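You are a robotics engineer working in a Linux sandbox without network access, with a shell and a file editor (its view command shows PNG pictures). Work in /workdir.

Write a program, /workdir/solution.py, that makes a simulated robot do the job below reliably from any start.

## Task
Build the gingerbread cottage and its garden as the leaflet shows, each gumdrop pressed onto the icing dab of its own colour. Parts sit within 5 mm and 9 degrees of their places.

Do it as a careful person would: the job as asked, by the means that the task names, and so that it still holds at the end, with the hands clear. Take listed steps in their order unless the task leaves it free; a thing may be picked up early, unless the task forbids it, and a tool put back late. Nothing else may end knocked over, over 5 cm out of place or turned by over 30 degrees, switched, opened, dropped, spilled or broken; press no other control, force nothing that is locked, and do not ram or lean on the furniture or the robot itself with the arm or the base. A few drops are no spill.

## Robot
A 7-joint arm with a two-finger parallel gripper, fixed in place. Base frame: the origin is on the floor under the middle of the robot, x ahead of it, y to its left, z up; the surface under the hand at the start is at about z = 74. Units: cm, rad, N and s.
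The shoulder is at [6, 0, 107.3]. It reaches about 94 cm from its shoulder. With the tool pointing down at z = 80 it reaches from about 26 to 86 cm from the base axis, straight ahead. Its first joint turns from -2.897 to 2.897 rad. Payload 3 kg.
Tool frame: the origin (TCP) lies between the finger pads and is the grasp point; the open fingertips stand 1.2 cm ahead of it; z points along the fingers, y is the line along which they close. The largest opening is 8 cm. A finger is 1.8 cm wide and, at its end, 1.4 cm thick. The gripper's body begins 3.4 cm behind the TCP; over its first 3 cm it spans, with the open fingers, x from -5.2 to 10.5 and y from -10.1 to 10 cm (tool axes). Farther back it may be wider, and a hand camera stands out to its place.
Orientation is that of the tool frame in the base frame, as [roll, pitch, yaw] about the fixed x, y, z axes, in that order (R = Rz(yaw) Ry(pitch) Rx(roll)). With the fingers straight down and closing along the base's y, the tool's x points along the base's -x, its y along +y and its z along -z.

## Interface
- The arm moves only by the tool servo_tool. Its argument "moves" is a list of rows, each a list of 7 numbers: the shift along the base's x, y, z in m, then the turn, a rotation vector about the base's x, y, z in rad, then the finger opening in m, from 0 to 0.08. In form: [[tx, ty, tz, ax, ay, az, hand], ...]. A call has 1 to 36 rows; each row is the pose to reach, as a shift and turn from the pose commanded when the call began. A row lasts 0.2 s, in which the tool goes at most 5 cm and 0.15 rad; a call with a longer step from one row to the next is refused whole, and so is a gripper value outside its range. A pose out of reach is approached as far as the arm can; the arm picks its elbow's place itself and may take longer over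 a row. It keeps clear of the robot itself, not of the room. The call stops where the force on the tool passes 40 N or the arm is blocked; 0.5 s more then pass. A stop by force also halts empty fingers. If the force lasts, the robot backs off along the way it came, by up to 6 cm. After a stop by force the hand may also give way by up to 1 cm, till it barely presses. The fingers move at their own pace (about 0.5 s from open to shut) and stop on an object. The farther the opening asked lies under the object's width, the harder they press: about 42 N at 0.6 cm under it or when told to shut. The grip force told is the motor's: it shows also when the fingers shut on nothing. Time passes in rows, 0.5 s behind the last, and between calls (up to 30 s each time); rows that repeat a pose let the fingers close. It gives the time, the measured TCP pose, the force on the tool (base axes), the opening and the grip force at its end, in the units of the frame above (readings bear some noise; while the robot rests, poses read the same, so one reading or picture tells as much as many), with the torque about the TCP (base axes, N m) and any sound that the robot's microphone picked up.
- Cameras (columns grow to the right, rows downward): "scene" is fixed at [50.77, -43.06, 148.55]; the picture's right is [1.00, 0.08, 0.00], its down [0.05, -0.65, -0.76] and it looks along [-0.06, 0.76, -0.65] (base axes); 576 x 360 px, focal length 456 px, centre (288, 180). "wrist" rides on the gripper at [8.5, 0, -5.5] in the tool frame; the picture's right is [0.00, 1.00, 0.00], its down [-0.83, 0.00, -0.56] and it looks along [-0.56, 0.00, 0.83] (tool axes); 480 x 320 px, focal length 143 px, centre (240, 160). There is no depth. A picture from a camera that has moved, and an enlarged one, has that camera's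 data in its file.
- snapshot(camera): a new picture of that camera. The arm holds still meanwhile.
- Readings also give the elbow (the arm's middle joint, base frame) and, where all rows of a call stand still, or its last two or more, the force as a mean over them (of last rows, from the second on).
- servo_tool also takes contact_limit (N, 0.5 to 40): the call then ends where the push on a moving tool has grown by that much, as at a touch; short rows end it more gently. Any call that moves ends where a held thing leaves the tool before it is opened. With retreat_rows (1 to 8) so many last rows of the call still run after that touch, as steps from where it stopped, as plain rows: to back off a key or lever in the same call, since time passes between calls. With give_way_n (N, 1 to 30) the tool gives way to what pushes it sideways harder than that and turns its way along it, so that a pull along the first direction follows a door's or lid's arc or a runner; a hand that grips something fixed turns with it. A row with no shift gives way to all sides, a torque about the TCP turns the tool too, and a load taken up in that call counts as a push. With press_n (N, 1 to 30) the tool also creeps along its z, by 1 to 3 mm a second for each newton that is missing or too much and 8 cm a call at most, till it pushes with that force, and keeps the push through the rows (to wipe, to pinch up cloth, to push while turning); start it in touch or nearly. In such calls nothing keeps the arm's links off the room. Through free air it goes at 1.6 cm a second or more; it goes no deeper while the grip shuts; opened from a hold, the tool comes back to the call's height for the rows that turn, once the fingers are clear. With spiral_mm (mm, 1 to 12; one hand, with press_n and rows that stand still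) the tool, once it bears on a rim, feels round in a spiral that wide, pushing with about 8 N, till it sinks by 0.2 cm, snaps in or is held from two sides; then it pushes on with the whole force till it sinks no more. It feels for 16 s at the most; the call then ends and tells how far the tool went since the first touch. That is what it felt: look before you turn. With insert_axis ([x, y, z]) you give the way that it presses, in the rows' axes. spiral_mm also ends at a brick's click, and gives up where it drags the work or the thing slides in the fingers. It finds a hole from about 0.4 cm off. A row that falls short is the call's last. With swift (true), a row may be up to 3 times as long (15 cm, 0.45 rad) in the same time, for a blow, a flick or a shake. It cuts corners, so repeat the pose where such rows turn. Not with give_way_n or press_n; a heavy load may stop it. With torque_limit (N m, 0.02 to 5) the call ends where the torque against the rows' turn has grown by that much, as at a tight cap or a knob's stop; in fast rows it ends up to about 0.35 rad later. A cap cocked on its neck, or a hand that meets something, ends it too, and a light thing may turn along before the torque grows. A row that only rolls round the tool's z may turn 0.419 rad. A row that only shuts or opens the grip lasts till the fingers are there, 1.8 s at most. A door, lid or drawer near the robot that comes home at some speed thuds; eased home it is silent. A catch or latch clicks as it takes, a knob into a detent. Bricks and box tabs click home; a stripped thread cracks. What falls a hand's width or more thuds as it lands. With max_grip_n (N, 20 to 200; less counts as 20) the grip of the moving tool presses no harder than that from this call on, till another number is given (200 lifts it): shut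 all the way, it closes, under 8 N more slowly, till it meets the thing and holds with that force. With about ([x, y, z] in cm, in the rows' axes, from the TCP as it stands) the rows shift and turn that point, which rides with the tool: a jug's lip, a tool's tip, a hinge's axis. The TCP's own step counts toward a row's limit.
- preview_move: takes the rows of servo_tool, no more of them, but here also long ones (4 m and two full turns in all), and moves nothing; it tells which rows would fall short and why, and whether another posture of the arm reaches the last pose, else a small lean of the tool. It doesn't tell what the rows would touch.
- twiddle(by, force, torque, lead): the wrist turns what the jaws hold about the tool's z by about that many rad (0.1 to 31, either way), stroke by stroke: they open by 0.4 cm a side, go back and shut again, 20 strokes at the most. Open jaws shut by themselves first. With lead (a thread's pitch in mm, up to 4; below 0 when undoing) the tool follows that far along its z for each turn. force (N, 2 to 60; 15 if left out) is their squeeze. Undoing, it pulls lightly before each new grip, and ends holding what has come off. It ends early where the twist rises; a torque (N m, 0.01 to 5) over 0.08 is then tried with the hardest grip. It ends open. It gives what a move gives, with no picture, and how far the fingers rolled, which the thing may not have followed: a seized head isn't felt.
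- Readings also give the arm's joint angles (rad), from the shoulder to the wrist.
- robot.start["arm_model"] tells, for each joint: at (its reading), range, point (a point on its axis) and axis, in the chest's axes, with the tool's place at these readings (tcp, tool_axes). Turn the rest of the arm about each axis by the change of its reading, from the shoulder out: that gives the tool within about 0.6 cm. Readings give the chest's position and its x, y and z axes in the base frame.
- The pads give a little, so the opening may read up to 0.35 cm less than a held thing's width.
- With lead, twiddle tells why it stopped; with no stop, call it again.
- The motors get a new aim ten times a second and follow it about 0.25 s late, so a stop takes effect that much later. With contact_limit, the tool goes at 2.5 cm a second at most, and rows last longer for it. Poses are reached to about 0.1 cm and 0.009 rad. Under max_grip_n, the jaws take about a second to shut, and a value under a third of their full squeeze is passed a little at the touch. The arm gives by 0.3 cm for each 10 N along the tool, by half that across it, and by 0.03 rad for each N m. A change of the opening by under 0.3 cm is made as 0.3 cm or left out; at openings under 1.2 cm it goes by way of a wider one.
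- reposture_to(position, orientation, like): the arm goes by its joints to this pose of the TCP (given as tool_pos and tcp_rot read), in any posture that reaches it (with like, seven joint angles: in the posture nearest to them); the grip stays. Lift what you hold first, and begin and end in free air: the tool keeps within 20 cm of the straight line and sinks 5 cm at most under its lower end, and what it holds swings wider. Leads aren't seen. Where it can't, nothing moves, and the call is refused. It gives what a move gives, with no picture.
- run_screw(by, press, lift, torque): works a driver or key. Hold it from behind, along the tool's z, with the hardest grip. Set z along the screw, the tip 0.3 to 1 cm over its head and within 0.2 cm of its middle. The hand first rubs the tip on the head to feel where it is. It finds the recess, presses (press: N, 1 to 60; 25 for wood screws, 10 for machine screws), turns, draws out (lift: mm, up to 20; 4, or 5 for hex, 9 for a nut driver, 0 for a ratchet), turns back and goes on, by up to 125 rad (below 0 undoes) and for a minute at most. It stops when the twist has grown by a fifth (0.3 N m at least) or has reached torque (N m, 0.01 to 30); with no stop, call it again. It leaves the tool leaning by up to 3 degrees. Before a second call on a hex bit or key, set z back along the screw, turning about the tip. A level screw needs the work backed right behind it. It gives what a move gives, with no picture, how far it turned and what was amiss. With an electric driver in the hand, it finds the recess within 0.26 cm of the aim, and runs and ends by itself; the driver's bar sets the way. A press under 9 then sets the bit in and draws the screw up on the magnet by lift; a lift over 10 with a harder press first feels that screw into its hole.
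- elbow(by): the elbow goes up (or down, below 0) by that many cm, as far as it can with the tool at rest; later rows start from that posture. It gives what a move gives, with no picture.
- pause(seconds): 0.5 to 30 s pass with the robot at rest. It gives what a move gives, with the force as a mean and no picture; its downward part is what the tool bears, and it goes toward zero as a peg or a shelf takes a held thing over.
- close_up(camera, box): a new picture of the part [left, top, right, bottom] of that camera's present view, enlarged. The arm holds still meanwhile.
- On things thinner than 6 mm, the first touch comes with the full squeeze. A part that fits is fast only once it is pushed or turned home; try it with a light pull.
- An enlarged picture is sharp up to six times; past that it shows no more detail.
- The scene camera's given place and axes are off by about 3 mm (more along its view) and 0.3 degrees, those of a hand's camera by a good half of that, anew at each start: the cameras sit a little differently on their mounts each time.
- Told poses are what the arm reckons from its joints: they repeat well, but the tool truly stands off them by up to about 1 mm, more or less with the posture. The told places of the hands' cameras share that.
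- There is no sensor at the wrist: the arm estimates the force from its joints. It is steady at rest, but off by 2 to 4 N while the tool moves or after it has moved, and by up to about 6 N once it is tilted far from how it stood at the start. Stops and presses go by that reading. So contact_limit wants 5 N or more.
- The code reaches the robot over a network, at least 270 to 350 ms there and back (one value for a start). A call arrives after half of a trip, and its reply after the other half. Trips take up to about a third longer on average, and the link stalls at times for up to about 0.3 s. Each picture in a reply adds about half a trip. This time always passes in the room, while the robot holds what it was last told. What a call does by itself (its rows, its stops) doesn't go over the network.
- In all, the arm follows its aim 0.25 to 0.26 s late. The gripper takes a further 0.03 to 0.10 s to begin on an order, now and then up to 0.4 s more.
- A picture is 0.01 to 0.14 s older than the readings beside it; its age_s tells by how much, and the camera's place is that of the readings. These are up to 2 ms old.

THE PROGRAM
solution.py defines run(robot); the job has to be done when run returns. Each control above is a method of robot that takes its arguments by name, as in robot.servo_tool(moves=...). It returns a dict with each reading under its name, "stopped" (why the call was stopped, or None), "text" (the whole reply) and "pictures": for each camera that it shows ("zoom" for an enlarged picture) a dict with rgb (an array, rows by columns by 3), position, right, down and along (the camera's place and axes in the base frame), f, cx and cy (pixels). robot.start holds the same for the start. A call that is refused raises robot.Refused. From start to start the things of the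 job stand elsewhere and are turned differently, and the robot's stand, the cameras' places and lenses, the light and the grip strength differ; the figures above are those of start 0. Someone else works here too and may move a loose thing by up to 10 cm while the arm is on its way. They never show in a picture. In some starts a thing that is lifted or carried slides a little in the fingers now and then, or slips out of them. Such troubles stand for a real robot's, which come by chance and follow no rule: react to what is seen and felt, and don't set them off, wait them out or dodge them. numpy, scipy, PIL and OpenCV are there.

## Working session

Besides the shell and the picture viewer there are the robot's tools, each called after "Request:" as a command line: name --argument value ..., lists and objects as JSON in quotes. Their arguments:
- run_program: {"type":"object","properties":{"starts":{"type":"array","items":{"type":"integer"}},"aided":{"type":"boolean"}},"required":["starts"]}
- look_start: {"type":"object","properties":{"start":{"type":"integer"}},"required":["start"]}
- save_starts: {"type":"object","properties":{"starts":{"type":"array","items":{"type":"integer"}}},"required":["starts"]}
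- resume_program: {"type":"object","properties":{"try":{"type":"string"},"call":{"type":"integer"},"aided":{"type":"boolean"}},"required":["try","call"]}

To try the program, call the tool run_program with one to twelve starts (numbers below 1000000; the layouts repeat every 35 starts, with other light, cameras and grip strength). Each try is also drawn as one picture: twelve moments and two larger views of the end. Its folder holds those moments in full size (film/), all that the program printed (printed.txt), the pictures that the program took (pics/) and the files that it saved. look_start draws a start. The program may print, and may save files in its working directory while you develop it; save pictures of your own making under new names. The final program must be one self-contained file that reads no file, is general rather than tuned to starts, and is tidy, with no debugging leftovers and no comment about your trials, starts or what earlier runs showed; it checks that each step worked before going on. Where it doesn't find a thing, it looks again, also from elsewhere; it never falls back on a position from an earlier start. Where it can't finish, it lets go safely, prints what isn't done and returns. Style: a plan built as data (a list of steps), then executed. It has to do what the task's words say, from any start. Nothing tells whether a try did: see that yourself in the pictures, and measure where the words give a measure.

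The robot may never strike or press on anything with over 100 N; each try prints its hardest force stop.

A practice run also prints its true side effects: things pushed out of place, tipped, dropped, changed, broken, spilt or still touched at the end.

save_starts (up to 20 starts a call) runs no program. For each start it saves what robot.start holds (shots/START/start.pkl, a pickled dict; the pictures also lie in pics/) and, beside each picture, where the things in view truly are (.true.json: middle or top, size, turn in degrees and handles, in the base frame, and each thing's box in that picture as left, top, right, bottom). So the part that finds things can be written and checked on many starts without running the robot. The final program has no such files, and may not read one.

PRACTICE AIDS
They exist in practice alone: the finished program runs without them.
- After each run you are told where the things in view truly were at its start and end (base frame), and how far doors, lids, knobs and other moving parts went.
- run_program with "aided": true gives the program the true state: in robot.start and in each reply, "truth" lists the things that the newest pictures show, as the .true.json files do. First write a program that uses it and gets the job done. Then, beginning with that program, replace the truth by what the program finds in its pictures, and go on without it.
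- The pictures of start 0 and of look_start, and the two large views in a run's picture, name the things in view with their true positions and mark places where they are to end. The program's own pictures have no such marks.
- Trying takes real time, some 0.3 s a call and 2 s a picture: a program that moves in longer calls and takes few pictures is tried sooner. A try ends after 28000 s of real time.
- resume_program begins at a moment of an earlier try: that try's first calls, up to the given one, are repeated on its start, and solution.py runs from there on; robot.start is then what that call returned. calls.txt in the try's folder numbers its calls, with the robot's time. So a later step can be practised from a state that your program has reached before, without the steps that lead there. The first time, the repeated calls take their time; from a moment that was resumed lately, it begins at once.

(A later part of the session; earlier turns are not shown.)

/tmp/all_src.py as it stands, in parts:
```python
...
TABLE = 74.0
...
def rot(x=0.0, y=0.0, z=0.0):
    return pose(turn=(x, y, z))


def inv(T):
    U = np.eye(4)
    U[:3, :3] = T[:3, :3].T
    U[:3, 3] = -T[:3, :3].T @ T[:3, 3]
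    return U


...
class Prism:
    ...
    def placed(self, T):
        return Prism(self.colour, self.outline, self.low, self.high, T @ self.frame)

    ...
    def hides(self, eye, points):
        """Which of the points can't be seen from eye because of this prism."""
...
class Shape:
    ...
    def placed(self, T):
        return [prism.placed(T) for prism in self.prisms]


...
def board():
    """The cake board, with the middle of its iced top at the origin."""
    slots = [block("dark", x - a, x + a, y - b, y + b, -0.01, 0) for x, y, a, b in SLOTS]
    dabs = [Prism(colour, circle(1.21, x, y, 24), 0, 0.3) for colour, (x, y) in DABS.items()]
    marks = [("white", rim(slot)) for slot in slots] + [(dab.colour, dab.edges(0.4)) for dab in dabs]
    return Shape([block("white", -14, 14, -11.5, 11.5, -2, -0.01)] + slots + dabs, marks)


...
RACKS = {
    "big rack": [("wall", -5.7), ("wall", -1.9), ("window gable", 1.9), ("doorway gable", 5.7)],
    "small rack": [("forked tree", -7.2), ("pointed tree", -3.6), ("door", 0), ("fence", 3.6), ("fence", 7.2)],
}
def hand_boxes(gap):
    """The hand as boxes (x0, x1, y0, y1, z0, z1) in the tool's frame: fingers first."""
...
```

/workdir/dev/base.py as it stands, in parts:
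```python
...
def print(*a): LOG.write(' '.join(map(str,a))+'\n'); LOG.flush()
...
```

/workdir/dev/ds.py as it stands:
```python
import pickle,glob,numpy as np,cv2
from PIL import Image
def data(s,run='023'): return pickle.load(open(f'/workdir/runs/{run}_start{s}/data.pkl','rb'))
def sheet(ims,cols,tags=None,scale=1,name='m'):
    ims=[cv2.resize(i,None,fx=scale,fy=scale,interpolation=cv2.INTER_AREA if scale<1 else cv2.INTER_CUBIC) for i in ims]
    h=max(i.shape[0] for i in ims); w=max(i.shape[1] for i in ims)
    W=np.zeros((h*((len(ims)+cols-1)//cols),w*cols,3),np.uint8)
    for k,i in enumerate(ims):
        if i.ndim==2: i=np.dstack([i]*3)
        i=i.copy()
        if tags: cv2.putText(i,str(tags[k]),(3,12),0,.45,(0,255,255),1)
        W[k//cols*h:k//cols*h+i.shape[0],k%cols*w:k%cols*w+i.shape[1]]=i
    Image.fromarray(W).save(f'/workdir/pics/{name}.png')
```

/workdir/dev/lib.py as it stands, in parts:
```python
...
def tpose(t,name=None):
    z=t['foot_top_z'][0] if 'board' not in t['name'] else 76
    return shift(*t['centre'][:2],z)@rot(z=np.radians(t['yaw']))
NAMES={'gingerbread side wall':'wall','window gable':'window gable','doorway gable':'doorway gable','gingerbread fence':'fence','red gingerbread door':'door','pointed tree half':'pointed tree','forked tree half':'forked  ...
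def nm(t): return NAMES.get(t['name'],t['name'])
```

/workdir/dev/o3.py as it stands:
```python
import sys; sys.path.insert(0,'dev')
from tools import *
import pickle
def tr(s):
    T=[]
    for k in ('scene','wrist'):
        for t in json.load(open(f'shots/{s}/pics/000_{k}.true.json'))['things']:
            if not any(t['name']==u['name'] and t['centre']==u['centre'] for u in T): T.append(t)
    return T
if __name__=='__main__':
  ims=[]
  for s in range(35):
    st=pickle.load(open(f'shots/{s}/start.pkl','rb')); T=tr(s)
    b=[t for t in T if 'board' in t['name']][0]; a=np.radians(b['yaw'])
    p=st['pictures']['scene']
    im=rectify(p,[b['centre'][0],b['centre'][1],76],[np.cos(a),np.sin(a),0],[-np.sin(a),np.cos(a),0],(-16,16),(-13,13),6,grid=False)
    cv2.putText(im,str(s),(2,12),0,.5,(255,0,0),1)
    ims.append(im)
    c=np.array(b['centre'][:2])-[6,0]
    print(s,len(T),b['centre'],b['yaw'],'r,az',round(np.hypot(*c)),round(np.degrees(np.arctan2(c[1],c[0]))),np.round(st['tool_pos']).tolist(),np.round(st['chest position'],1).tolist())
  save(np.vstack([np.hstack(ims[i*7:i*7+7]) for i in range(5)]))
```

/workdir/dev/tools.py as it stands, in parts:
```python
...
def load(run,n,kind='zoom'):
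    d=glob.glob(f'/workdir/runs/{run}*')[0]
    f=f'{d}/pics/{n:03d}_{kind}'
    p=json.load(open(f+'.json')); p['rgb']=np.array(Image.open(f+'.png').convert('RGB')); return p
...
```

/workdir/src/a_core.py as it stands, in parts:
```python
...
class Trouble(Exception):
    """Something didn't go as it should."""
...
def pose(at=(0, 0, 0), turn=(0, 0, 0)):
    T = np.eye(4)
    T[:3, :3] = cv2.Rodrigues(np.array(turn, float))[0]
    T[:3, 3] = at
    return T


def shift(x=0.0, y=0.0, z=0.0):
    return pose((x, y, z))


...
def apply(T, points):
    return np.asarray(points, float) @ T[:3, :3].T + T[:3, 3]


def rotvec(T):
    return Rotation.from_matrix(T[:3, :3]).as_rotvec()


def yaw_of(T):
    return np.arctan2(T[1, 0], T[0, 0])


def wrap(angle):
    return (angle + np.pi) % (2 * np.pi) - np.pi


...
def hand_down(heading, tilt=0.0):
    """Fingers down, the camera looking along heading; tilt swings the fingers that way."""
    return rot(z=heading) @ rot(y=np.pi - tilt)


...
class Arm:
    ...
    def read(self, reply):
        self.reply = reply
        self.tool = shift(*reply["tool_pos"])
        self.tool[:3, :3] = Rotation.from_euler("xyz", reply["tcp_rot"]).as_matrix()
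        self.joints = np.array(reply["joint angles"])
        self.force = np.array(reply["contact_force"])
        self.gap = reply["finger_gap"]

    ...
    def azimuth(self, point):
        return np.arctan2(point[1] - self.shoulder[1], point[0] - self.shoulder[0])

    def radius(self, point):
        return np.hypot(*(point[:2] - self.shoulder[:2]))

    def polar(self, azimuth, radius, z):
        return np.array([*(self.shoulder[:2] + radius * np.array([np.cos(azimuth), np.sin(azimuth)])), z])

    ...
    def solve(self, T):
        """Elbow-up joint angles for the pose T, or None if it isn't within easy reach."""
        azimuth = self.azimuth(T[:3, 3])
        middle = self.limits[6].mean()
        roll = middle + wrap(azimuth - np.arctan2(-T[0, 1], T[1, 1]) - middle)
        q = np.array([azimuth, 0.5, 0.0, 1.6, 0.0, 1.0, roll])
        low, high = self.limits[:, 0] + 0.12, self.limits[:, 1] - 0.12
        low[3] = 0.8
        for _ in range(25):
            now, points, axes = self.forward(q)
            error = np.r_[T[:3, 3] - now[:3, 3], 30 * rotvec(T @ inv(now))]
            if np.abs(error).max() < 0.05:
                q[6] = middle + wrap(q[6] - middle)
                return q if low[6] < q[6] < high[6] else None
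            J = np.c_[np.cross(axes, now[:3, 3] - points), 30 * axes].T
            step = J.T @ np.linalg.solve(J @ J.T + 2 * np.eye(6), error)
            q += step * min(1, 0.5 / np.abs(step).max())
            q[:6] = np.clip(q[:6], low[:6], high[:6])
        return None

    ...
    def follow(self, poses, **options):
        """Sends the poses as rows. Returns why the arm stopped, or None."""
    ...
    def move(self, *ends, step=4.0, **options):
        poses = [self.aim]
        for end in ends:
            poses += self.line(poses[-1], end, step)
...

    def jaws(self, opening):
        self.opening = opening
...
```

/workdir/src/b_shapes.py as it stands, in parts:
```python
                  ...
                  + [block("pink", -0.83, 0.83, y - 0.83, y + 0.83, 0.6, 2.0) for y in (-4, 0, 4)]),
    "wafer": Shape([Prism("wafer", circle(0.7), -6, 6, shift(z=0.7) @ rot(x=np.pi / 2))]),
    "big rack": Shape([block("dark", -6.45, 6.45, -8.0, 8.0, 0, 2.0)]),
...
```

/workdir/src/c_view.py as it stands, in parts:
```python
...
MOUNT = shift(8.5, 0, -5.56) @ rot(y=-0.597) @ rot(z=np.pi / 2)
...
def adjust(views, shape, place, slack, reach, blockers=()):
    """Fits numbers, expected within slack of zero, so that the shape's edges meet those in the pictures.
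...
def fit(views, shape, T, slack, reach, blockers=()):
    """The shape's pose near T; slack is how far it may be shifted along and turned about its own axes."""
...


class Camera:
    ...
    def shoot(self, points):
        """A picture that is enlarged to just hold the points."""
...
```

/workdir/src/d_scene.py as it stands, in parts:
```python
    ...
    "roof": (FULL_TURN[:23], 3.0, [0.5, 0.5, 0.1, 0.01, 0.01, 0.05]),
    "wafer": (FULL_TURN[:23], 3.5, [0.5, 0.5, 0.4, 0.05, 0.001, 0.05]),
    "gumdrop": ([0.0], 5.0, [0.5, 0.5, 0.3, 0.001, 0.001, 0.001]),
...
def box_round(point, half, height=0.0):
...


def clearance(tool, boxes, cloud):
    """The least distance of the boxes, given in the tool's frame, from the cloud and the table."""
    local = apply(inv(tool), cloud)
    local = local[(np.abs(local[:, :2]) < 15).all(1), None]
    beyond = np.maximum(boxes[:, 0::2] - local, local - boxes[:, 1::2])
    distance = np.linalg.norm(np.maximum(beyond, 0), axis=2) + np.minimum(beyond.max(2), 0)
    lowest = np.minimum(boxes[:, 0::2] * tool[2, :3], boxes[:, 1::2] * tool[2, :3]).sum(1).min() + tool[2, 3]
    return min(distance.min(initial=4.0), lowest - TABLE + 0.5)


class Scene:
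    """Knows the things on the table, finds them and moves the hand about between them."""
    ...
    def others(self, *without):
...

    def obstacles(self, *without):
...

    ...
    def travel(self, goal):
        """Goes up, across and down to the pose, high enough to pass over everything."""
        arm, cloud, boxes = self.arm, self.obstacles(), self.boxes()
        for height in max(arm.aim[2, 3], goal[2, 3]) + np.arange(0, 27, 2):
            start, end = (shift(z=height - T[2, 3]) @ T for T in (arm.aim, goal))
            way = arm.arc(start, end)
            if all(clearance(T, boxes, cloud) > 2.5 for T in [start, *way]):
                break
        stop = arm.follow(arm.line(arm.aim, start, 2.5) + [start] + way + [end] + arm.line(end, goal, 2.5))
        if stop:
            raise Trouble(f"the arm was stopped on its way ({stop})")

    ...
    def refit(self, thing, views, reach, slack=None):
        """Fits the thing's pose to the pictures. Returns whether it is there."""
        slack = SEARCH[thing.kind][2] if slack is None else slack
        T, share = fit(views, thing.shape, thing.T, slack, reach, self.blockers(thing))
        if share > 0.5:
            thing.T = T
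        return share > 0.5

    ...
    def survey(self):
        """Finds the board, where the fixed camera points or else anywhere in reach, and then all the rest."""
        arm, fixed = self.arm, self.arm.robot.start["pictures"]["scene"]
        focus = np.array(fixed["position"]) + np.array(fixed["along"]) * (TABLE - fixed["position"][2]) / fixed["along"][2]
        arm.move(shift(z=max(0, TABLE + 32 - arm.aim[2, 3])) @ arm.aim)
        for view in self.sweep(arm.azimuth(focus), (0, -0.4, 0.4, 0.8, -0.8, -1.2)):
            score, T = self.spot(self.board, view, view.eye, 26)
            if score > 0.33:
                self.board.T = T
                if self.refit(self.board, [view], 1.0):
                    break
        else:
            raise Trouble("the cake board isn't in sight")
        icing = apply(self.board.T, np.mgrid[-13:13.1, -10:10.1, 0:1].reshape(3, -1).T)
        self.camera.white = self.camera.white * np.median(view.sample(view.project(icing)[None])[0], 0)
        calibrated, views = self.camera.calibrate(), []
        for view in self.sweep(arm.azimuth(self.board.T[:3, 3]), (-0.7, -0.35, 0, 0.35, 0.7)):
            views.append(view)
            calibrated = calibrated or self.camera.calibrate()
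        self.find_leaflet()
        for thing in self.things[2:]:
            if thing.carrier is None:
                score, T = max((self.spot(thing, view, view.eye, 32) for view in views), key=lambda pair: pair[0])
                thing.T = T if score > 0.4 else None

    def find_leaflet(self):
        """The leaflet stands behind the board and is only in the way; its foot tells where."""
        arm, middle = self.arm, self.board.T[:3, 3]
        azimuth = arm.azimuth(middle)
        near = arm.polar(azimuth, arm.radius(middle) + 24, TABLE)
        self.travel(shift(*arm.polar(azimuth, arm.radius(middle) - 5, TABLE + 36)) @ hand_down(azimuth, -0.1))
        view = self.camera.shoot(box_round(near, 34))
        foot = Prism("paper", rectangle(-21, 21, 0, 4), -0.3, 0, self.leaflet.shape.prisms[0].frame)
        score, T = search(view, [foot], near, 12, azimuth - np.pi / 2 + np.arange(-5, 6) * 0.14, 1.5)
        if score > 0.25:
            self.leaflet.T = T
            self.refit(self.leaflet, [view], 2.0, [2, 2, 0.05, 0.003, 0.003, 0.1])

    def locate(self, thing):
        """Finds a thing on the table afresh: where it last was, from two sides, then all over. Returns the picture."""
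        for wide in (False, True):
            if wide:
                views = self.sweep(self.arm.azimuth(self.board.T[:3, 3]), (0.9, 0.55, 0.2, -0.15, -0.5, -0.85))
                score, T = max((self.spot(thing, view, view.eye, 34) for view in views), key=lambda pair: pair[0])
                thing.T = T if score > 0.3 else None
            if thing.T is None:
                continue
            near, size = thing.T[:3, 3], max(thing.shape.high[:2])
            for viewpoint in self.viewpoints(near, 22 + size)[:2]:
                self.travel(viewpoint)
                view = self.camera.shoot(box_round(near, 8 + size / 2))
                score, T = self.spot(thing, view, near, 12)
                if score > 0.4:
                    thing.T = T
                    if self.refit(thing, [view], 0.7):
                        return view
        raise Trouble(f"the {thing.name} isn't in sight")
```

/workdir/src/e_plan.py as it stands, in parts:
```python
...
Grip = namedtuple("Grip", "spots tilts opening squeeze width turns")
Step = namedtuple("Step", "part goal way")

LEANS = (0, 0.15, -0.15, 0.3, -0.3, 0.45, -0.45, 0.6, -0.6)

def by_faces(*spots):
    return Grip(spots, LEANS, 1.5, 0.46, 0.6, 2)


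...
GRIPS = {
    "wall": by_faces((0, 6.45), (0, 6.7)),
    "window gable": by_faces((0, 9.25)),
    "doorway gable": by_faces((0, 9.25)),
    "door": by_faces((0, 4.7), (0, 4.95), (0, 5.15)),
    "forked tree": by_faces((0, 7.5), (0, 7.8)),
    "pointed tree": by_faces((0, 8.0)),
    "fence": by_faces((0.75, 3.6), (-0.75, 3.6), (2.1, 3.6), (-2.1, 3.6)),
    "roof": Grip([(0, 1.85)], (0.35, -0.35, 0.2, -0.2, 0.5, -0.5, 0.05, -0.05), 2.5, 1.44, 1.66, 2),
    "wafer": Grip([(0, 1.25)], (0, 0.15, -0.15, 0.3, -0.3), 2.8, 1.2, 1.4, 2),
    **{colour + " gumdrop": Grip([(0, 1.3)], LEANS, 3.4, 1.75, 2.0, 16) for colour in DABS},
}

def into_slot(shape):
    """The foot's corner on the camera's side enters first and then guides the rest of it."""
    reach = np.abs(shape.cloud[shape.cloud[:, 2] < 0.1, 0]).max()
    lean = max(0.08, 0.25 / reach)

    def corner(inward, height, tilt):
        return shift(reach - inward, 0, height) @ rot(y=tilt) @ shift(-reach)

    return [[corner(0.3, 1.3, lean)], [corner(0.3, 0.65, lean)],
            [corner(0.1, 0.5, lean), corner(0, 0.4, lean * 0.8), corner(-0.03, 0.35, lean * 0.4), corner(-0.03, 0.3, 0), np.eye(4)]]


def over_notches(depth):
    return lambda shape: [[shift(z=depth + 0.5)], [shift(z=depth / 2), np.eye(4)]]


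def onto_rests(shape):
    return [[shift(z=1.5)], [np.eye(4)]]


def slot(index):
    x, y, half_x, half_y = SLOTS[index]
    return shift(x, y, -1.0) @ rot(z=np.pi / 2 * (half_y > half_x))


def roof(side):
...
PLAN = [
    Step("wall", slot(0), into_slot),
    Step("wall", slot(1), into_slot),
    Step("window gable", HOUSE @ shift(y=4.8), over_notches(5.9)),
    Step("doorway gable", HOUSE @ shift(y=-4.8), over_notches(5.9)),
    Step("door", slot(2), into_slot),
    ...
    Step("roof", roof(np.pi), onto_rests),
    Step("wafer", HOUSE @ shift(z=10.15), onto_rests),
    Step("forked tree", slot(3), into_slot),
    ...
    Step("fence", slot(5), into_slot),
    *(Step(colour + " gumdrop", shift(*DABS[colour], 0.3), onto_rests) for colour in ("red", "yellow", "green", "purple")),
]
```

```bash
cd /workdir; python3 - <<'E'
s=open('src/e_plan.py').read()
a=s.index('def into_slot'); b=s.index('def slot(index)')
s=s[:a]+'''def into_slot(shape):
    """One corner of the foot enters first and then guides the rest of it."""
    reach = np.abs(shape.cloud[shape.cloud[:, 2] < 0.1, 0]).max()
    lean = max(0.08, 0.25 / reach)

    def corner(inward, height, tilt):
        return shift(reach - inward, 0, height) @ rot(y=tilt) @ shift(-reach)

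    level = [corner(0.03, 0.65, lean), corner(-0.02, 0.65, lean / 2), corner(-0.02, 0.65, 0), np.eye(4)]
    return Way(corner(0.3, 1.3, lean), [[corner(0.3, 0.65, lean)], level], np.array([reach, 0, 0]), 0)


def over_notches(depth):
    return lambda shape: Way(shift(z=depth + 0.6), [[shift(z=depth / 2), np.eye(4)]], None, 0)


def onto_rests(shape):
    return Way(shift(z=1.5), [[np.eye(4)]], None, 0)


def onto_icing(shape):
    return Way(shift(z=1.2), [[np.eye(4)]], None, 9)


'''+s[b:]
s=s.replace('Step = namedtuple("Step", "part goal way")','''Way = namedtuple("Way", "entry stages corner press")
Step = namedtuple("Step", "part goal way")''')
s=s.replace('0.3), onto_rests) for colour','0.3), onto_icing) for colour').replace('[(0, 1.25)]','[(0, 1.3)]').replace('Grip([(0, 1.3)], LEANS','Grip([(0, 1.42)], LEANS')
open('src/e_plan.py','w').write(s)
E
cat > src/f_build.py <<'E'


# ------------------------------------------------------------------ building

NUDGES = (0, 0, 0.04, -0.04, 0.02, -0.02, 0.08, -0.08, 0.06, -0.06)


def distance(shape, A, B):
    """How far the shape's farthest-moved point lies apart between two poses."""
    return np.linalg.norm(apply(A, shape.cloud) - apply(B, shape.cloud), axis=1).max()


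def upright(T):
    return shift(*T[:3, 3]) @ rot(z=yaw_of(T))


def ways_round(thing):
    turns = GRIPS[thing.name].turns
    return [rot(z=2 * np.pi * k / turns) for k in range(turns)]


class Builder(Scene):
    """Carries out the steps of the plan."""

    def bother(self, tools, boxes, cloud):
        """How awkward these poses of the hand are: for its lean, for what is near, and out of reach."""
        room = min(clearance(shift(z=rise) @ T, boxes, cloud) for T, rise in [(T, 0) for T in tools] + [(tools[0], 3), (tools[0], 7)])
        return np.arccos(-tools[-1][2, 2] * 0.99999) ** 2 + 2 * max(0, 1.1 - room) ** 2 + 5 * (room < 0.1)

    def choose(self, thing, step, failed):
        """The grip, and the ways round of the part and of its place, that suit both taking and placing it best."""
        grip, way, cloud = GRIPS[thing.name], step.way(thing.shape), self.obstacles(thing)
        boxes, body = hand_boxes(grip.opening), np.c_[thing.shape.low, thing.shape.high].reshape(1, 6)
        start = upright(thing.T) if thing.carrier else thing.T
        goals = [self.board.T @ step.goal @ turn for turn in ways_round(thing)]
        crowding = [20 * max(0, 0.4 - clearance(goal @ way.entry, body, self.obstacles(thing, self.board))) for goal in goals]
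        prisms = [prism for other in self.others(thing, self.board) if other.carrier is self.board
                  for prism in other.shape.placed(other.T)]

        def taking(tool):
            again = sum(np.linalg.norm(tool[:3, 1] - T[:3, 1]) < 0.5 or np.linalg.norm(tool[:3, 1] + T[:3, 1]) < 0.5 for T in failed)
            return self.bother([tool], boxes, cloud) + again

        def placing(goal, G):
            cost = self.bother([goal @ way.entry @ G, goal @ G], boxes, cloud)
            if way.corner is not None:
                eye, corner = (goal @ way.entry @ G @ MOUNT)[:3, 3], apply(goal @ way.entry, [way.corner * 1.05])
                cost += 0.6 * any(prism.hides(eye, corner)[0] for prism in prisms + thing.shape.placed(goal @ way.entry))
            return cost

        def cheapest(options):
            for cost, T, tools in sorted(options, key=lambda option: option[0]):
                joints = [self.arm.solve(shift(z=rise) @ tool) for tool in tools for rise in (0, 9)]
                if all(q is not None for q in joints):
                    return cost, T
            return np.inf, None

        best = (np.inf,)
        for (x, z), heading, tilt in itertools.product(grip.spots, (np.pi, 0)[:1 + (way.corner is not None)], grip.tilts):
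            G = shift(x, 0, z) @ hand_down(heading, tilt) @ shift(z=-0.3)
            extra = 0.3 * (z - grip.spots[0][1]) + 0.03 * abs(x)
            take, T = cheapest([(taking(start @ turn @ G), turn, [start @ turn @ G]) for turn in ways_round(thing)])
            if take + extra < best[0]:
                place, goal = cheapest([(placing(goal, G) + crowded, goal, [goal @ way.entry @ G, goal @ G])
                                        for goal, crowded in zip(goals, crowding)])
                if take + place + extra < best[0]:
                    best = (take + place + extra, G, T, goal)
        if best[0] == np.inf:
            raise Trouble(f"the {thing.name} can't be reached")
        self.note("choose", thing.name, best[0], best[1][:3, 3], np.arcsin(best[1][0, 2]), best[1][0, 0])
        return best[1], best[2], inv(self.board.T) @ best[3]

    def note(self, *a):
        pass

    def take(self, thing, step, failed):
        """Finds the part, grips and lifts it. Returns its place on the board, the way round that suits the grip."""
        arm, grip = self.arm, GRIPS[thing.name]
        overview = self.locate(thing.carrier or thing)
        G, turn, goal = self.choose(thing, step, failed)
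        thing.T = thing.T @ turn
        stance = upright if thing.carrier else np.array
        self.travel(shift(z=3.5) @ stance(thing.T) @ G)
        if thing.carrier:
            arm.jaws(0.0)
        arm.jaws(grip.opening)
        view = self.camera.shoot(thing.cloud)
        if not (self.refit(thing, [view], 0.7, [0.4, 0.2, 0.05, 0.03, 0.004, 0.02]) if thing.carrier
                else self.refit(thing, [view], 0.6) and self.refit(thing, [overview, view], 0.4)):
            raise Trouble(f"the {thing.name} has been moved")
        tool = stance(thing.T) @ G
        mouth = shift(*(thing.T @ G - tool)[:3, 3]) @ tool
        arm.move(shift(z=3) @ mouth, shift(z=2) @ mouth, step=1.5)
        failed.append(tool)
        if arm.move(mouth, tool, step=0.6, contact_limit=8):
            arm.move(shift(z=4) @ arm.aim, step=1.5)
            raise Trouble(f"the fingers met something beside the {thing.name}")
        if abs(arm.jaws(grip.squeeze) - grip.width) > 0.105 + 0.05 * grip.width:
            self.let_go(grip)
            raise Trouble(f"the fingers missed the {thing.name}")
        self.note("gripped", arm.gap, arm.reply["finger_force"])
        self.held, self.hold = thing, inv(G)
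        rise = arm.move(shift(z=0.5) @ arm.aim, shift(z=3.5) @ arm.aim, step=1.0)
        self.check_grip()
        return goal

    def check_grip(self):
        grip = GRIPS[self.held.name]
        if self.arm.gap < (grip.squeeze + grip.width) / 2 - 0.01:
            raise Trouble(f"the {self.held.name} has slipped out of the fingers")

    def let_go(self, grip):
        self.arm.jaws(grip.opening)
        self.held = None
        self.arm.move(shift(z=0.6) @ self.arm.aim, shift(z=4) @ self.arm.aim, step=1.2)

    def sight(self, goal, corner, reach):
        """Measures the board and the part in the fingers together. Returns the part's pose on the board."""
        self.check_grip()
        thing, T = self.held, self.arm.aim @ self.hold
        views = [self.camera.shoot(np.r_[apply(T, thing.shape.cloud), box_round((self.board.T @ goal)[:3, 3], 9)])]
        if corner is not None:
            views.append(self.camera.shoot(box_round(apply(T, corner), 1.5)))
        seen = self.refit(self.board, views, reach, np.array([1, 1, 0.4, 0.005, 0.005, 0.05]) * reach / 2)
        best, blockers = (0.0, self.hold), self.blockers(thing)
        for turn in (0, 0.12, -0.12, 0.25, -0.25):
            hold = rot(y=turn) @ self.hold
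            numbers, share = adjust(views, thing.shape, lambda x, view: view.tool @ pose(x[:3], x[3:]) @ hold,
                                    [0.3, 0.03, 0.3, 0.004, 0.06, 0.004], 0.6, blockers)
            if share > best[0] + 0.08:
                best = (share, pose(numbers[:3], numbers[3:]) @ hold)
            if best[0] > 0.75:
                break
        self.note("sight", seen, best[0], (best[1] @ inv(self.hold))[:3, 3], rotvec(best[1] @ inv(self.hold)))
        self.hold = best[1]
        return inv(self.board.T) @ views[0].tool @ self.hold

    def reach_for(self, T):
        """The tool's pose that brings the held part to the pose T on the board."""
        return self.board.T @ T @ inv(self.hold)

    def seat(self, goal, way):
        """Lines the held part up over its place and brings it in stage by stage, anew wherever it doesn't follow."""
        arm, shape = self.arm, self.held.shape
        self.travel(self.reach_for(shift(z=3) @ goal @ way.entry))
        self.sight(goal, None, 0.7)
        for nudge in NUDGES:
            aim = goal @ shift(y=nudge)
            for _ in range(3):
                arm.move(self.reach_for(shift(z=0.6) @ aim @ way.entry), step=1.0)
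                arm.move(self.reach_for(aim @ way.entry), step=0.3)
                T = self.sight(goal, way.corner, 0.25)
                self.note("entry", nudge, (inv(aim @ way.entry) @ T)[:3, 3], distance(shape, T, aim @ way.entry))
                if distance(shape, T, aim @ way.entry) < 0.2:
                    break
            for stage in way.stages:
                poses = [self.reach_for(aim @ P) for P in stage for _ in range(2)]
                stop = arm.move(*poses, step=0.4, contact_limit=9)
                T = self.sight(goal, None, 0.25)
                off = distance(shape, T, aim @ stage[-1])
                self.note("stage", stop, off, (inv(aim @ stage[-1]) @ T)[:3, 3], arm.force)
                if off > (0.35 if stage is way.stages[-1] else 0.2):
                    break
            else:
                return
            arm.move(shift(z=max(0.3, (aim @ way.entry)[2, 3] + 0.5 - T[2, 3])) @ arm.aim, step=0.6)
        raise Trouble(f"the {self.held.name} doesn't go into its place")

    def press(self, force):
        """Pushes the held part down until the hand feels the force."""
        arm = self.arm
        start, idle = arm.aim, arm.force[2]
        for depth in np.arange(0.3, 0.91, 0.15):
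            arm.move(shift(z=-depth) @ start, shift(z=-depth) @ start, step=0.15)
            self.note("press", depth, arm.force)
            if arm.force[2] - min(idle, 1) > force:
                arm.move(shift(z=0.25) @ arm.aim)
                return
        raise Trouble(f"the {self.held.name} couldn't be pressed on")

    def inspect(self, thing, goal):
        """Whether the part that has been let go sits in its place."""
        thing.carrier, thing.local = self.board, goal
        view = self.camera.shoot(np.r_[thing.cloud, box_round(thing.T[:3, 3], 5)])
        T, share = fit([view], thing.shape, thing.T, [0.2, 0.2, 0.15, 0.03, 0.03, 0.03], 0.6, self.blockers(thing))
        error = inv(thing.T) @ T
        self.note("inspect", share, error[:3, 3], rotvec(error))
        return share > 0.4 and np.linalg.norm(apply(error, thing.shape.middle) - thing.shape.middle) < 0.45

    def do(self, step):
        thing = next(thing for thing in self.things if thing.name == step.part and thing.carrier is not self.board)
        way, failed = step.way(thing.shape), []
        for attempt in range(4):
            try:
                goal = self.take(thing, step, failed)
                break
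            except Trouble as trouble:
                self.note("trouble", trouble)
                self.held = None
                if attempt == 3:
                    raise
        self.seat(goal, way)
        if way.press:
            self.press(way.press)
        self.let_go(GRIPS[thing.name])
        self.inspect(thing, goal)


def run(robot):
    builder = Builder(robot)
    builder.survey()
    for step in PLAN:
        builder.do(step)
E
cat > dev/p1.py <<'E'
from lib import *
import time, json
os=__import__('os'); os.chdir('/workdir')
from o3 import tr
class R0: pass
def scene(s):
    r=R0(); r.start=pickle.load(open(f'/workdir/shots/{s}/start.pkl','rb')); b=Builder(r); T=tr(s)
    b.board.T=tpose([t for t in T if 'board' in t['name']][0])
    for rack in [t for t in b.things if t.kind=='rack']:
        names=[n for n,y in RACKS[rack.name]]; L=[t for t in T if nm(t) in names]
        c=np.mean([t['centre'] for t in L],0); F=shift(c[0],c[1],74)@rot(z=np.radians(L[0]['yaw']))
        k=[t for t in L if nm(t) in('doorway gable','forked tree')][0]; y=dict(RACKS[rack.name])[nm(k)]
        if apply(inv(F),k['centre'])[1]*y<0: F=F@rot(z=np.pi)
        rack.T=F
    used=[]
    for th in b.things:
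        if th.kind in('roof','wafer','gumdrop'):
            L=[t for t in T if nm(t)==th.name and t not in used]
            if L: th.T=tpose(L[0]); used.append(L[0])
            else: th.T=shift(*b.arm.polar(b.arm.azimuth(b.board.T[:3,3])-.8,60,74))
    az=b.arm.azimuth(b.board.T[:3,3]); u=np.array([np.cos(az),np.sin(az),0]); far=(b.board.cloud@u).max()
    p=b.board.T[:3,3]+u*(far-b.board.T[:3,3]@u+3); b.leaflet.T=shift(p[0],p[1],74)@rot(z=az-np.pi/2)
    return b
if __name__=='__main__':
  for s in map(int,sys.argv[1:]):
    b=scene(s); o=f'{s}:'
    for step in PLAN:
        th=next(t for t in b.things if t.name==step.part and t.carrier is not b.board); t0=time.time()
        try: G,turn,goal=b.choose(th,step,[])
        except Trouble as e: o+=f' {e}'; th.carrier,th.local=b.board,step.goal; continue
        way=step.way(th.shape); bx=hand_boxes(GRIPS[th.name].opening); cl=b.obstacles(th)
        c1=clearance(th.T@turn@G,bx,cl); c2=min(clearance(b.board.T@goal@P@G,bx,cl) for P in (way.entry,np.eye(4)))
        tl=np.arccos(-G[2,2]*.99999)*np.sign(G[2,0])
        o+=f' {th.name[:4]}[{tl:.2f}{"" if G[0,0]>0 else "far"} {c1:.1f} {c2:.1f}'+(f' x{G[0,3]:.1f}' if th.name=='fence' else '')+(f' t{time.time()-t0:.0f}' if time.time()-t0>3 else '')+']'
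        th.carrier,th.local=b.board,goal
    print(o,flush=True)
E
cd dev; time python3 p1.py 0 1 2 3
```

```text
0: wall[-0.00 0.6 4.0] wall[-0.00 0.1 3.2] wind[-0.00 1.1 3.9] door[-0.00 4.0 3.1] door[0.30far -0.0 -0.0] roof[-0.35 1.2 1.7] roof[-0.35 1.2 1.7] wafe[-0.00 0.9 0.1] fork[-0.30 0.7 4.0] poin[-0.00 2.6 0.1] fenc[0.45 0.2 1.4 x-2.2] fenc[-0.30 1.1 1.3 x2.2] red [-0.45 -0.8 0.2 t4] yell[-0.15 0.9 0.7 t3] gree[-0.00 1.5 0.7 t3] purp[-0.00 1.0 0.7]
1: wall[-0.00 0.6 4.0] wall[-0.00 0.1 3.2] wind[-0.00 1.1 3.9] door[-0.00 4.0 3.1] door[0.30far -0.1 -0.0 t3] roof[-0.35 1.2 1.7] roof[-0.20 1.3 1.6] wafe[-0.30 0.7 -0.1] fork[-0.30 0.7 4.0] poin[-0.00 4.0 0.1] fenc[0.30 0.8 1.2 x-2.2 t4] fenc[0.30 1.1 1.3 x-2.2] red [0.45 0.7 0.4 t4] yell[-0.15 1.4 0.7 t4] gree[-0.00 1.0 0.7] purp[-0.00 1.0 0.7]
2: wall[-0.00 0.6 4.0] wall[-0.00 0.1 3.3] wind[-0.00 1.1 3.9] door[-0.00 4.0 3.1] door[-0.60 -0.1 0.1] roof[-0.35 1.2 1.7] roof[0.35 1.2 1.7] the wafer can't be reached fork[-0.30 0.7 4.0] poin[-0.00 4.0 0.1] fenc[-0.30 0.8 1.2 x2.2] fenc[0.15 1.4 0.8 x-2.1 t4] red [0.45 0.5 0.4] yell[-0.15 0.8 0.7 t3] gree[-0.00 1.0 0.7] purp[-0.00 1.0 0.7]
3: wall[-0.00 0.6 4.0] wall[-0.00 0.2 3.3] wind[-0.00 1.1 3.9] door[-0.00 4.0 3.1] door[0.60far -0.0 0.1] roof[-0.35 1.2 1.7] roof[0.35 1.2 1.7] wafe[-0.00 0.9 0.1] fork[0.60 0.8 4.0] poin[-0.30 3.5 -0.0] fenc[-0.30 0.8 1.2 x2.2] fenc[-0.30 1.3 1.3 x2.2] red [0.45 0.7 0.4 t3] yell[-0.15 0.9 0.7] gree[-0.00 1.5 0.7 t3] purp[-0.00 1.0 0.7]
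real	1m37.510s
user	1m37.012s
sys	0m0.548s
```

```bash
cd /workdir; python3 - <<'E'
s=open('src/e_plan.py').read()
s=s.replace('''def by_faces(*spots):
    return Grip(spots, LEANS, 1.5, 0.46, 0.6, 2)''','''def by_faces(*spots, opening=1.5):
    return Grip(spots, LEANS, opening, 0.46, 0.6, 2)''')
s=s.replace('by_faces((0, 4.7), (0, 4.95), (0, 5.15))','by_faces(*itertools.product((0, 0.6, -0.6), (4.6, 4.9)), opening=1.3)')
s=s.replace('by_faces((0, 8.0))','by_faces((0, 8.2))')
s=s.replace('(0, 0.15, -0.15, 0.3, -0.3), 2.8','LEANS, 2.6')
s=s.replace('HOUSE @ shift(z=10.15)','HOUSE @ shift(z=10.15) @ rot(z=np.pi / 2)')
open('src/e_plan.py','w').write(s)
s=open('src/b_shapes.py').read()
s=s.replace('-6, 6, shift(z=0.7) @ rot(x=np.pi / 2))','-6, 6, shift(z=0.7) @ rot(y=np.pi / 2))')
open('src/b_shapes.py','w').write(s)
s=open('src/d_scene.py').read()
s=s.replace('[0.5, 0.5, 0.4, 0.05, 0.001, 0.05]','[0.5, 0.5, 0.4, 0.001, 0.05, 0.05]')
s=s.replace('''    """The least distance of the boxes, given in the tool's frame, from the cloud and the table."""''','''    """How far each of the boxes, given in the tool's frame, is from the cloud and the table."""''')
s=s.replace('''.sum(1).min() + tool[2, 3]
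    return min(distance.min(initial=4.0), lowest - TABLE + 0.5)''','''.sum(1) + tool[2, 3]
    return np.minimum(distance.min(0, initial=4.0), lowest - TABLE)''')
s=s.replace('clearance(T, boxes, cloud) > 2.5','clearance(T, boxes, cloud).min() > 2.5')
open('src/d_scene.py','w').write(s)
s=open('src/f_build.py').read()
a=s.index('        room = min('); b=s.index('    def choose')
s=s[:a]+'''        tools = [shift(z=7) @ tools[0], shift(z=3) @ tools[0], *tools]
        room = np.min([clearance(T, boxes, cloud) for T in tools], 0)
        fingers, body = room[:8].min(), room[8:].min()
        lean = np.arccos(-tools[-1][2, 2] * 0.99999)
        return lean ** 2 + 3 * max(0, 0.6 - fingers) ** 2 + 2 * max(0, 1.3 - body) ** 2 + 5 * (body < 0.2)

'''+s[b:]
s=s.replace("body, self.obstacles(thing, self.board))) for","body, self.obstacles(thing, self.board))[0]) for")
open('src/f_build.py','w').write(s)
s=open('dev/lib.py').read()
s=s.replace("rot(z=np.radians(t['yaw']))","rot(z=np.radians(t['yaw']+90*('wafer' in t['name'])))")
open('dev/lib.py','w').write(s)
s=open('dev/p1.py').read()
s=s.replace("c2=min(clearance(b.board.T@goal@P@G,bx,cl) for P in (way.entry,np.eye(4)))","c2=np.min([clearance(b.board.T@goal@P@G,bx,cl) for P in (way.entry,np.eye(4))],0)")
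s=s.replace("        o+=f' {th.name[:4]}[","        if min(c1[8:].min(),c2[8:].min())<.9 or min(c1[:8].min(),c2[:8].min())<.1 or th.name=='door': o+=f' {th.name[:5]}[").replace("{c1:.1f} {c2:.1f}'","{c1[:8].min():.1f}/{c1[8:].min():.1f} {c2[:8].min():.1f}/{c2[8:].min():.1f}'").replace("if th.name=='fence'","if th.name in('fence','door')").replace("time.time()-t0>3","time.time()-t0>8").replace("o+=f' {e}'","o+=f' {e} r={b.arm.radius(th.T[:3,3]):.0f} rel={np.degrees(wrap(yaw_of(th.T)-b.arm.azimuth(th.T[:3,3]))):.0f}'").replace("        if min(c1","        if th.name!='wall' and (min(c1").replace("or th.name=='door'):","or th.name=='door')):").replace("or th.name=='door': o","or th.name=='door'): o")
open('dev/p1.py','w').write(s)
E
cd dev; export OMP_NUM_THREADS=1; (python3 p1.py $(seq 0 2 34) > /tmp/a.txt 2>&1 & python3 p1.py $(seq 1 2 34) > /tmp/b.txt 2>&1; wait); cat /tmp/a.txt /tmp/b.txt
```

```text
0: door[0.30far 0.1/0.3 0.3/1.6 x0.7] fence[0.45 0.8/0.2 1.4/1.6 x-2.2] red g[-0.45 -0.5/-0.8 0.2/0.3]
2: door[-0.60 0.3/0.9 0.3/0.2 x0.8] the wafer can't be reached r=87 rel=179 fence[0.15 1.4/4.0 1.6/0.8 x-2.1] red g[0.45 0.2/0.5 0.6/0.4]
4: door[0.15far 0.0/0.1 0.3/0.9 x0.6] red g[-0.45 0.7/1.4 0.2/0.3]
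6: door[0.15far 0.0/0.1 0.3/0.9 x0.6] fence[0.15 0.8/3.1 1.6/0.6 x-2.1] fence[-0.00far 1.5/1.8 1.7/0.3 x2.1] red g[0.45 0.7/2.0 0.6/0.4]
8: door[0.15far 0.0/0.1 0.3/0.9 x0.6] the roof can't be reached r=84 rel=74 wafer[-0.30 0.2/-0.1 0.6/4.0] fence[0.15 0.8/3.1 1.6/0.6 x-2.1] red g[0.45 0.2/1.6 0.6/0.4]
10: door[0.60far 0.3/0.9 0.3/2.0 x0.8] red g[0.45 0.7/1.6 0.6/0.4] yello[-0.45 0.2/0.9 0.6/1.4] green[0.60 0.1/0.1 0.5/1.4]
12: door[0.45far 0.1/0.6 0.3/1.1 x0.7] fence[-0.00 0.9/3.1 1.7/-0.3 x2.1] fence[-0.00 1.5/3.2 1.7/-0.3 x2.1] red g[0.45 0.2/2.4 0.6/0.4]
14: door[0.30far 0.1/0.3 0.3/1.6 x0.7] the roof can't be reached r=83 rel=93 red g[0.45 0.2/1.4 0.6/0.4]
16: door[0.60far 0.3/0.9 0.3/2.0 x0.8] wafer[0.15 0.7/0.7 0.6/3.9] red g[0.45 0.2/0.5 0.6/0.4]
18: door[-0.00far 0.0/0.0 0.1/0.4 x0.6] fence[-0.00 0.9/3.1 1.7/0.1 x2.1] red g[0.45 0.2/2.4 0.6/0.4]
20: door[0.60far 0.3/0.9 0.3/2.0 x0.8] the roof can't be reached r=66 rel=-119 fence[-0.00 0.9/3.1 1.7/-0.0 x-2.1] red g[0.45 0.1/1.5 0.6/0.4]
22: door[0.30far 0.1/0.3 0.3/1.6 x0.7] red g[0.45 0.2/2.4 0.6/0.4]
24: door[0.30far 0.0/0.3 0.3/1.6 x0.7] wafer[-0.00 0.3/-0.0 0.7/4.0] red g[0.45 0.2/1.9 0.6/0.4]
26: door[0.45far 0.1/0.6 0.3/1.8 x0.7] red g[0.45 0.7/2.9 0.6/0.4]
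28: door[0.60far 0.3/0.9 0.3/2.0 x0.8] the forked tree can't be reached r=89 rel=59 the pointed tree can't be reached r=86 rel=58 fence[-0.15 0.8/3.1 1.6/0.7 x2.1] red g[0.45 0.2/1.3 0.6/0.4]
30: door[0.30far 0.0/0.3 0.3/1.6 x0.7] red g[-0.45 0.2/1.2 0.2/0.3]
32: door[-0.00far 0.0/0.0 0.1/0.4 x0.6] fence[-0.00far 0.9/3.1 1.7/0.1 x2.1] fence[-0.45 1.2/0.9 1.4/1.7 x2.2] red g[0.45 0.2/2.4 0.6/0.4] yello[0.60 0.2/-0.3 0.5/1.2]
34: door[0.30far 0.0/0.3 0.3/1.6 x0.7] fence[0.30 0.8/0.9 1.5/1.2 x-2.2] red g[0.45 -0.3/0.3 0.6/0.4]
1: door[0.15far 0.0/0.1 0.3/0.9 x0.6] the wafer can't be reached r=83 rel=104 red g[0.45 0.2/2.4 0.6/0.4]
3: door[0.60far 0.3/0.9 0.3/2.0 x0.8] red g[0.45 0.2/2.4 0.6/0.4]
5: door[0.30far 0.0/0.3 0.3/1.6 x0.7] red g[0.45 0.2/0.5 0.6/0.4]
7: door[0.30far 0.1/0.3 0.3/1.6 x0.7] red g[0.45 0.2/2.4 0.6/0.4]
9: door[0.15far 0.1/0.1 0.3/0.9 x0.6] fence[0.15 0.8/1.1 1.6/0.6 x-2.1] fence[0.15 1.4/1.1 1.6/0.8 x-2.1] red g[0.45 0.7/2.9 0.6/0.4] yello[-0.30 0.3/0.6 0.6/1.4]
11: door[0.30far 0.0/0.3 0.3/1.6 x0.7] fence[-0.15 1.4/0.8 1.6/0.8 x2.1] red g[-0.45 0.2/1.2 0.2/0.3]
13: door[-0.00far 0.0/0.0 0.1/0.4 x0.6] forke[-0.15far 0.8/2.9 4.0/0.8] fence[0.15 1.4/2.6 1.6/0.6 x-2.1] red g[0.60 0.2/1.5 -0.1/0.3]
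15: door[0.60far 0.3/0.9 0.3/2.0 x0.8] red g[0.45 0.2/2.1 0.6/0.4]
17: door[0.30far 0.0/0.3 0.3/1.6 x0.7] fence[0.30 1.3/0.8 1.5/1.3 x-2.2] red g[0.45 0.2/1.6 0.6/0.4] yello[-0.45 -0.5/-0.7 0.6/1.4]
19: door[0.45far 0.1/0.6 0.3/1.8 x0.7] fence[0.15 1.4/4.0 1.6/0.6 x-2.1] red g[0.45 0.2/2.4 0.6/0.4]
21: door[0.45far 0.1/0.6 0.3/1.8 x0.7] red g[0.45 0.2/2.4 0.6/0.4]
23: door[0.30far 0.0/0.3 0.3/1.6 x0.7] red g[0.45 0.2/2.3 0.6/0.4]
25: door[0.15far 0.1/0.1 0.3/0.9 x0.6] fence[0.15 0.8/3.1 1.6/0.6 x-2.1] red g[0.45 0.2/1.4 0.6/0.4]
27: door[0.60far 0.3/0.9 0.3/2.0 x0.8] fence[0.30 0.8/-0.1 1.5/1.2 x-2.2] fence[0.45 1.2/-0.5 1.4/1.7 x-2.2] red g[0.45 0.2/2.3 0.6/0.4]
29: door[0.30far 0.1/0.3 0.3/1.6 x0.7] fence[0.15 0.8/3.1 1.6/0.6 x-2.1] red g[0.45 0.2/1.9 0.6/0.4] green[-0.30 -0.4/-0.3 0.6/1.5]
31: door[0.15far 0.1/0.1 0.3/0.9 x0.6] fence[-0.00 0.8/3.0 1.7/-0.0 x-2.1] red g[0.45 0.2/2.4 0.6/0.4]
33: door[0.30far 0.1/0.3 0.3/1.6 x0.7] red g[0.45 0.2/2.4 0.6/0.4]
```

```bash
cd /workdir/dev; cat > p2.py <<'E'
from p1 import *
b=scene(0); a=b.arm; print(a.limits.T, a.points, a.home[:3,3])
import types,inspect
src=open('/workdir/src/a_core.py').read()
for q4 in (.8,.55):
  ns=dict(globals()); exec(src.replace('low[3] = 0.8',f'low[3] = {q4}').replace('range(25)','range(60)'),ns); A=ns['Arm'](a.robot)
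  for z in (75.6,82.5,92,100):
    o=f'q4 {q4} z {z}:'
    for lean in (0,.1,.2,.3,.45,.6,.8,1.0):
        rs=[r for r in np.arange(70,100,.5) if A.solve(shift(*A.polar(.3,r,z))@hand_down(.3,lean)) is not None]
        o+=f' {lean}:{max(rs) if rs else 0}'
    print(o)
E
python3 p2.py
```

```text
[[-2.862 -1.728 -2.862  0.105 -2.862 -0.576 -3.648]
 [ 2.862  1.728  2.862  3.037  2.862  3.124  2.077]] [[  5.99  -0.01 107.29]
 [  5.99  -0.01 107.29]
 [  4.97  -1.81 138.82]
 [  8.8    5.48 139.36]
 [ 26.47  39.1  129.37]
 [ 26.47  39.1  129.37]
 [ 30.56  46.89 118.66]] [ 30.59  46.9  108.67]
q4 0.8 z 75.6: 0:78.5 0.1:80.5 0.2:82.5 0.3:84.0 0.45:85.5 0.6:87.0 0.8:87.5 1.0:87.0
q4 0.8 z 82.5: 0:79.5 0.1:81.5 0.2:83.0 0.3:85.0 0.45:87.0 0.6:88.5 0.8:89.5 1.0:89.5
q4 0.8 z 92: 0:79.5 0.1:81.5 0.2:83.5 0.3:85.0 0.45:87.5 0.6:89.5 0.8:91.5 1.0:92.0
q4 0.8 z 100: 0:78.5 0.1:80.5 0.2:82.5 0.3:84.5 0.45:87.5 0.6:89.5 0.8:91.5 1.0:93.0
q4 0.55 z 75.6: 0:79.5 0.1:81.5 0.2:83.0 0.3:84.5 0.45:86.5 0.6:88.0 0.8:88.5 1.0:88.0
q4 0.55 z 82.5: 0:80.5 0.1:82.5 0.2:84.0 0.3:86.0 0.45:88.0 0.6:89.5 0.8:90.5 1.0:90.5
q4 0.55 z 92: 0:80.5 0.1:82.5 0.2:84.5 0.3:86.0 0.45:88.5 0.6:90.5 0.8:92.5 1.0:93.0
q4 0.55 z 100: 0:79.5 0.1:81.5 0.2:83.5 0.3:85.5 0.45:88.0 0.6:90.5 0.8:92.5 1.0:94.0
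```

```bash
cd /workdir; cat > dev/main.py <<'E'

# ---- dev hook
import pickle, traceback, copy, time as _time
_LOG=open('log.txt','w')
def _f(x):
    if isinstance(x,(np.ndarray,np.floating,float)): return str(np.round(x,3).tolist()).replace(', ',' ')
    return str(x)
class Spy:
    def __init__(s,r): s._r=r; s.start=r.start; s.Refused=r.Refused; s.n=0; s.now=r.start.get('truth',[]); s.rec=[('start',{},s.slim(r.start))]
    def slim(s,rep):
        rep=dict(rep); rep['pictures']={k:{a:b for a,b in p.items() if a!='rgb'} for k,p in rep.get('pictures',{}).items()}; return rep
    def __getattr__(s,k):
        f=getattr(s._r,k)
        def g(**kw):
            rep=f(**kw); s.n+=1; s.rec.append((k,kw,s.slim(rep)))
            if rep.get('truth'): s.now=rep['truth']
            for l in rep['text'].split('\n'):
                if 'heard' in l: log('SOUND',l[-100:])
            if rep.get('stopped'): log('STOP',str(rep['stopped'])[:100],rep['contact_force'])
            return rep
        return g
SPY=None
def log(*a): _LOG.write(f'{SPY.n if SPY else 0} '+' '.join(_f(x) for x in a)+'\n'); _LOG.flush()
Builder.note=lambda self,*a: log(*a)
Scene.note=lambda self,*a: log(*a)
_do=Builder.do
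def _do2(self,step):
    log('=== STEP',step.part,'clock',self.arm.reply['clock'])
    SPY.states[SPY.n]=(PLAN_INDEX(step),[(t.name,None if t.carrier is None else self.things.index(t.carrier),t.local) for t in self.things],self.camera.white,self.camera.amend,self.arm.aim,self.arm.opening)
    return _do(self,step)
PLAN_INDEX=lambda step:[k for k,s in enumerate(PLAN) if s is step][0]
Builder.do=_do2
_run=run
def run(robot):
    global SPY
    SPY=Spy(robot); SPY.states={}
    try: _run(SPY)
    except Exception: log('EXC',traceback.format_exc()[-900:])
    finally:
        log('END clock',SPY.rec[-1][2].get('clock')); pickle.dump((SPY.rec,SPY.states),open('rec.pkl','wb'))
E
python3 - <<'E'
s=open('/workdir/src/d_scene.py').read()
s=s.replace('''        if share > 0.5:
            thing.T = T
''','''        self.note("refit", thing.name, share, (inv(thing.T) @ T)[:3, 3], rotvec(inv(thing.T) @ T))
        if share > 0.5:
            thing.T = T
''')
s=s.replace('''                thing.T = T if score > 0.4 else None
''','''                thing.T = T if score > 0.4 else None
                self.note("survey", thing.name, score, T[:3, 3])
''')
s=s.replace('''                if score > 0.4:
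                    thing.T = T
''','''                self.note("spot", thing.name, score, T[:3, 3] - near)
                if score > 0.4:
                    thing.T = T
''')
s=s.replace('''        if score > 0.25:
''','''        self.note("leaflet", score, T[:3, 3], self.camera.white, self.camera.amend[:3, 3])
        if score > 0.25:
''')
open('/workdir/src/d_scene.py','w').write(s)
E
cat > mk.sh <<'E'
#!/bin/sh
cd /workdir; cat src/*.py dev/main.py $1 > solution.py; python3 -m py_compile solution.py && python3 -m pyflakes solution.py 2>/dev/null; true
E
chmod +x mk.sh; cat > dev/first2.py <<'E'
PLAN=PLAN[:2]
E
./mk.sh dev/first2.py
```

```text
(no output)
```

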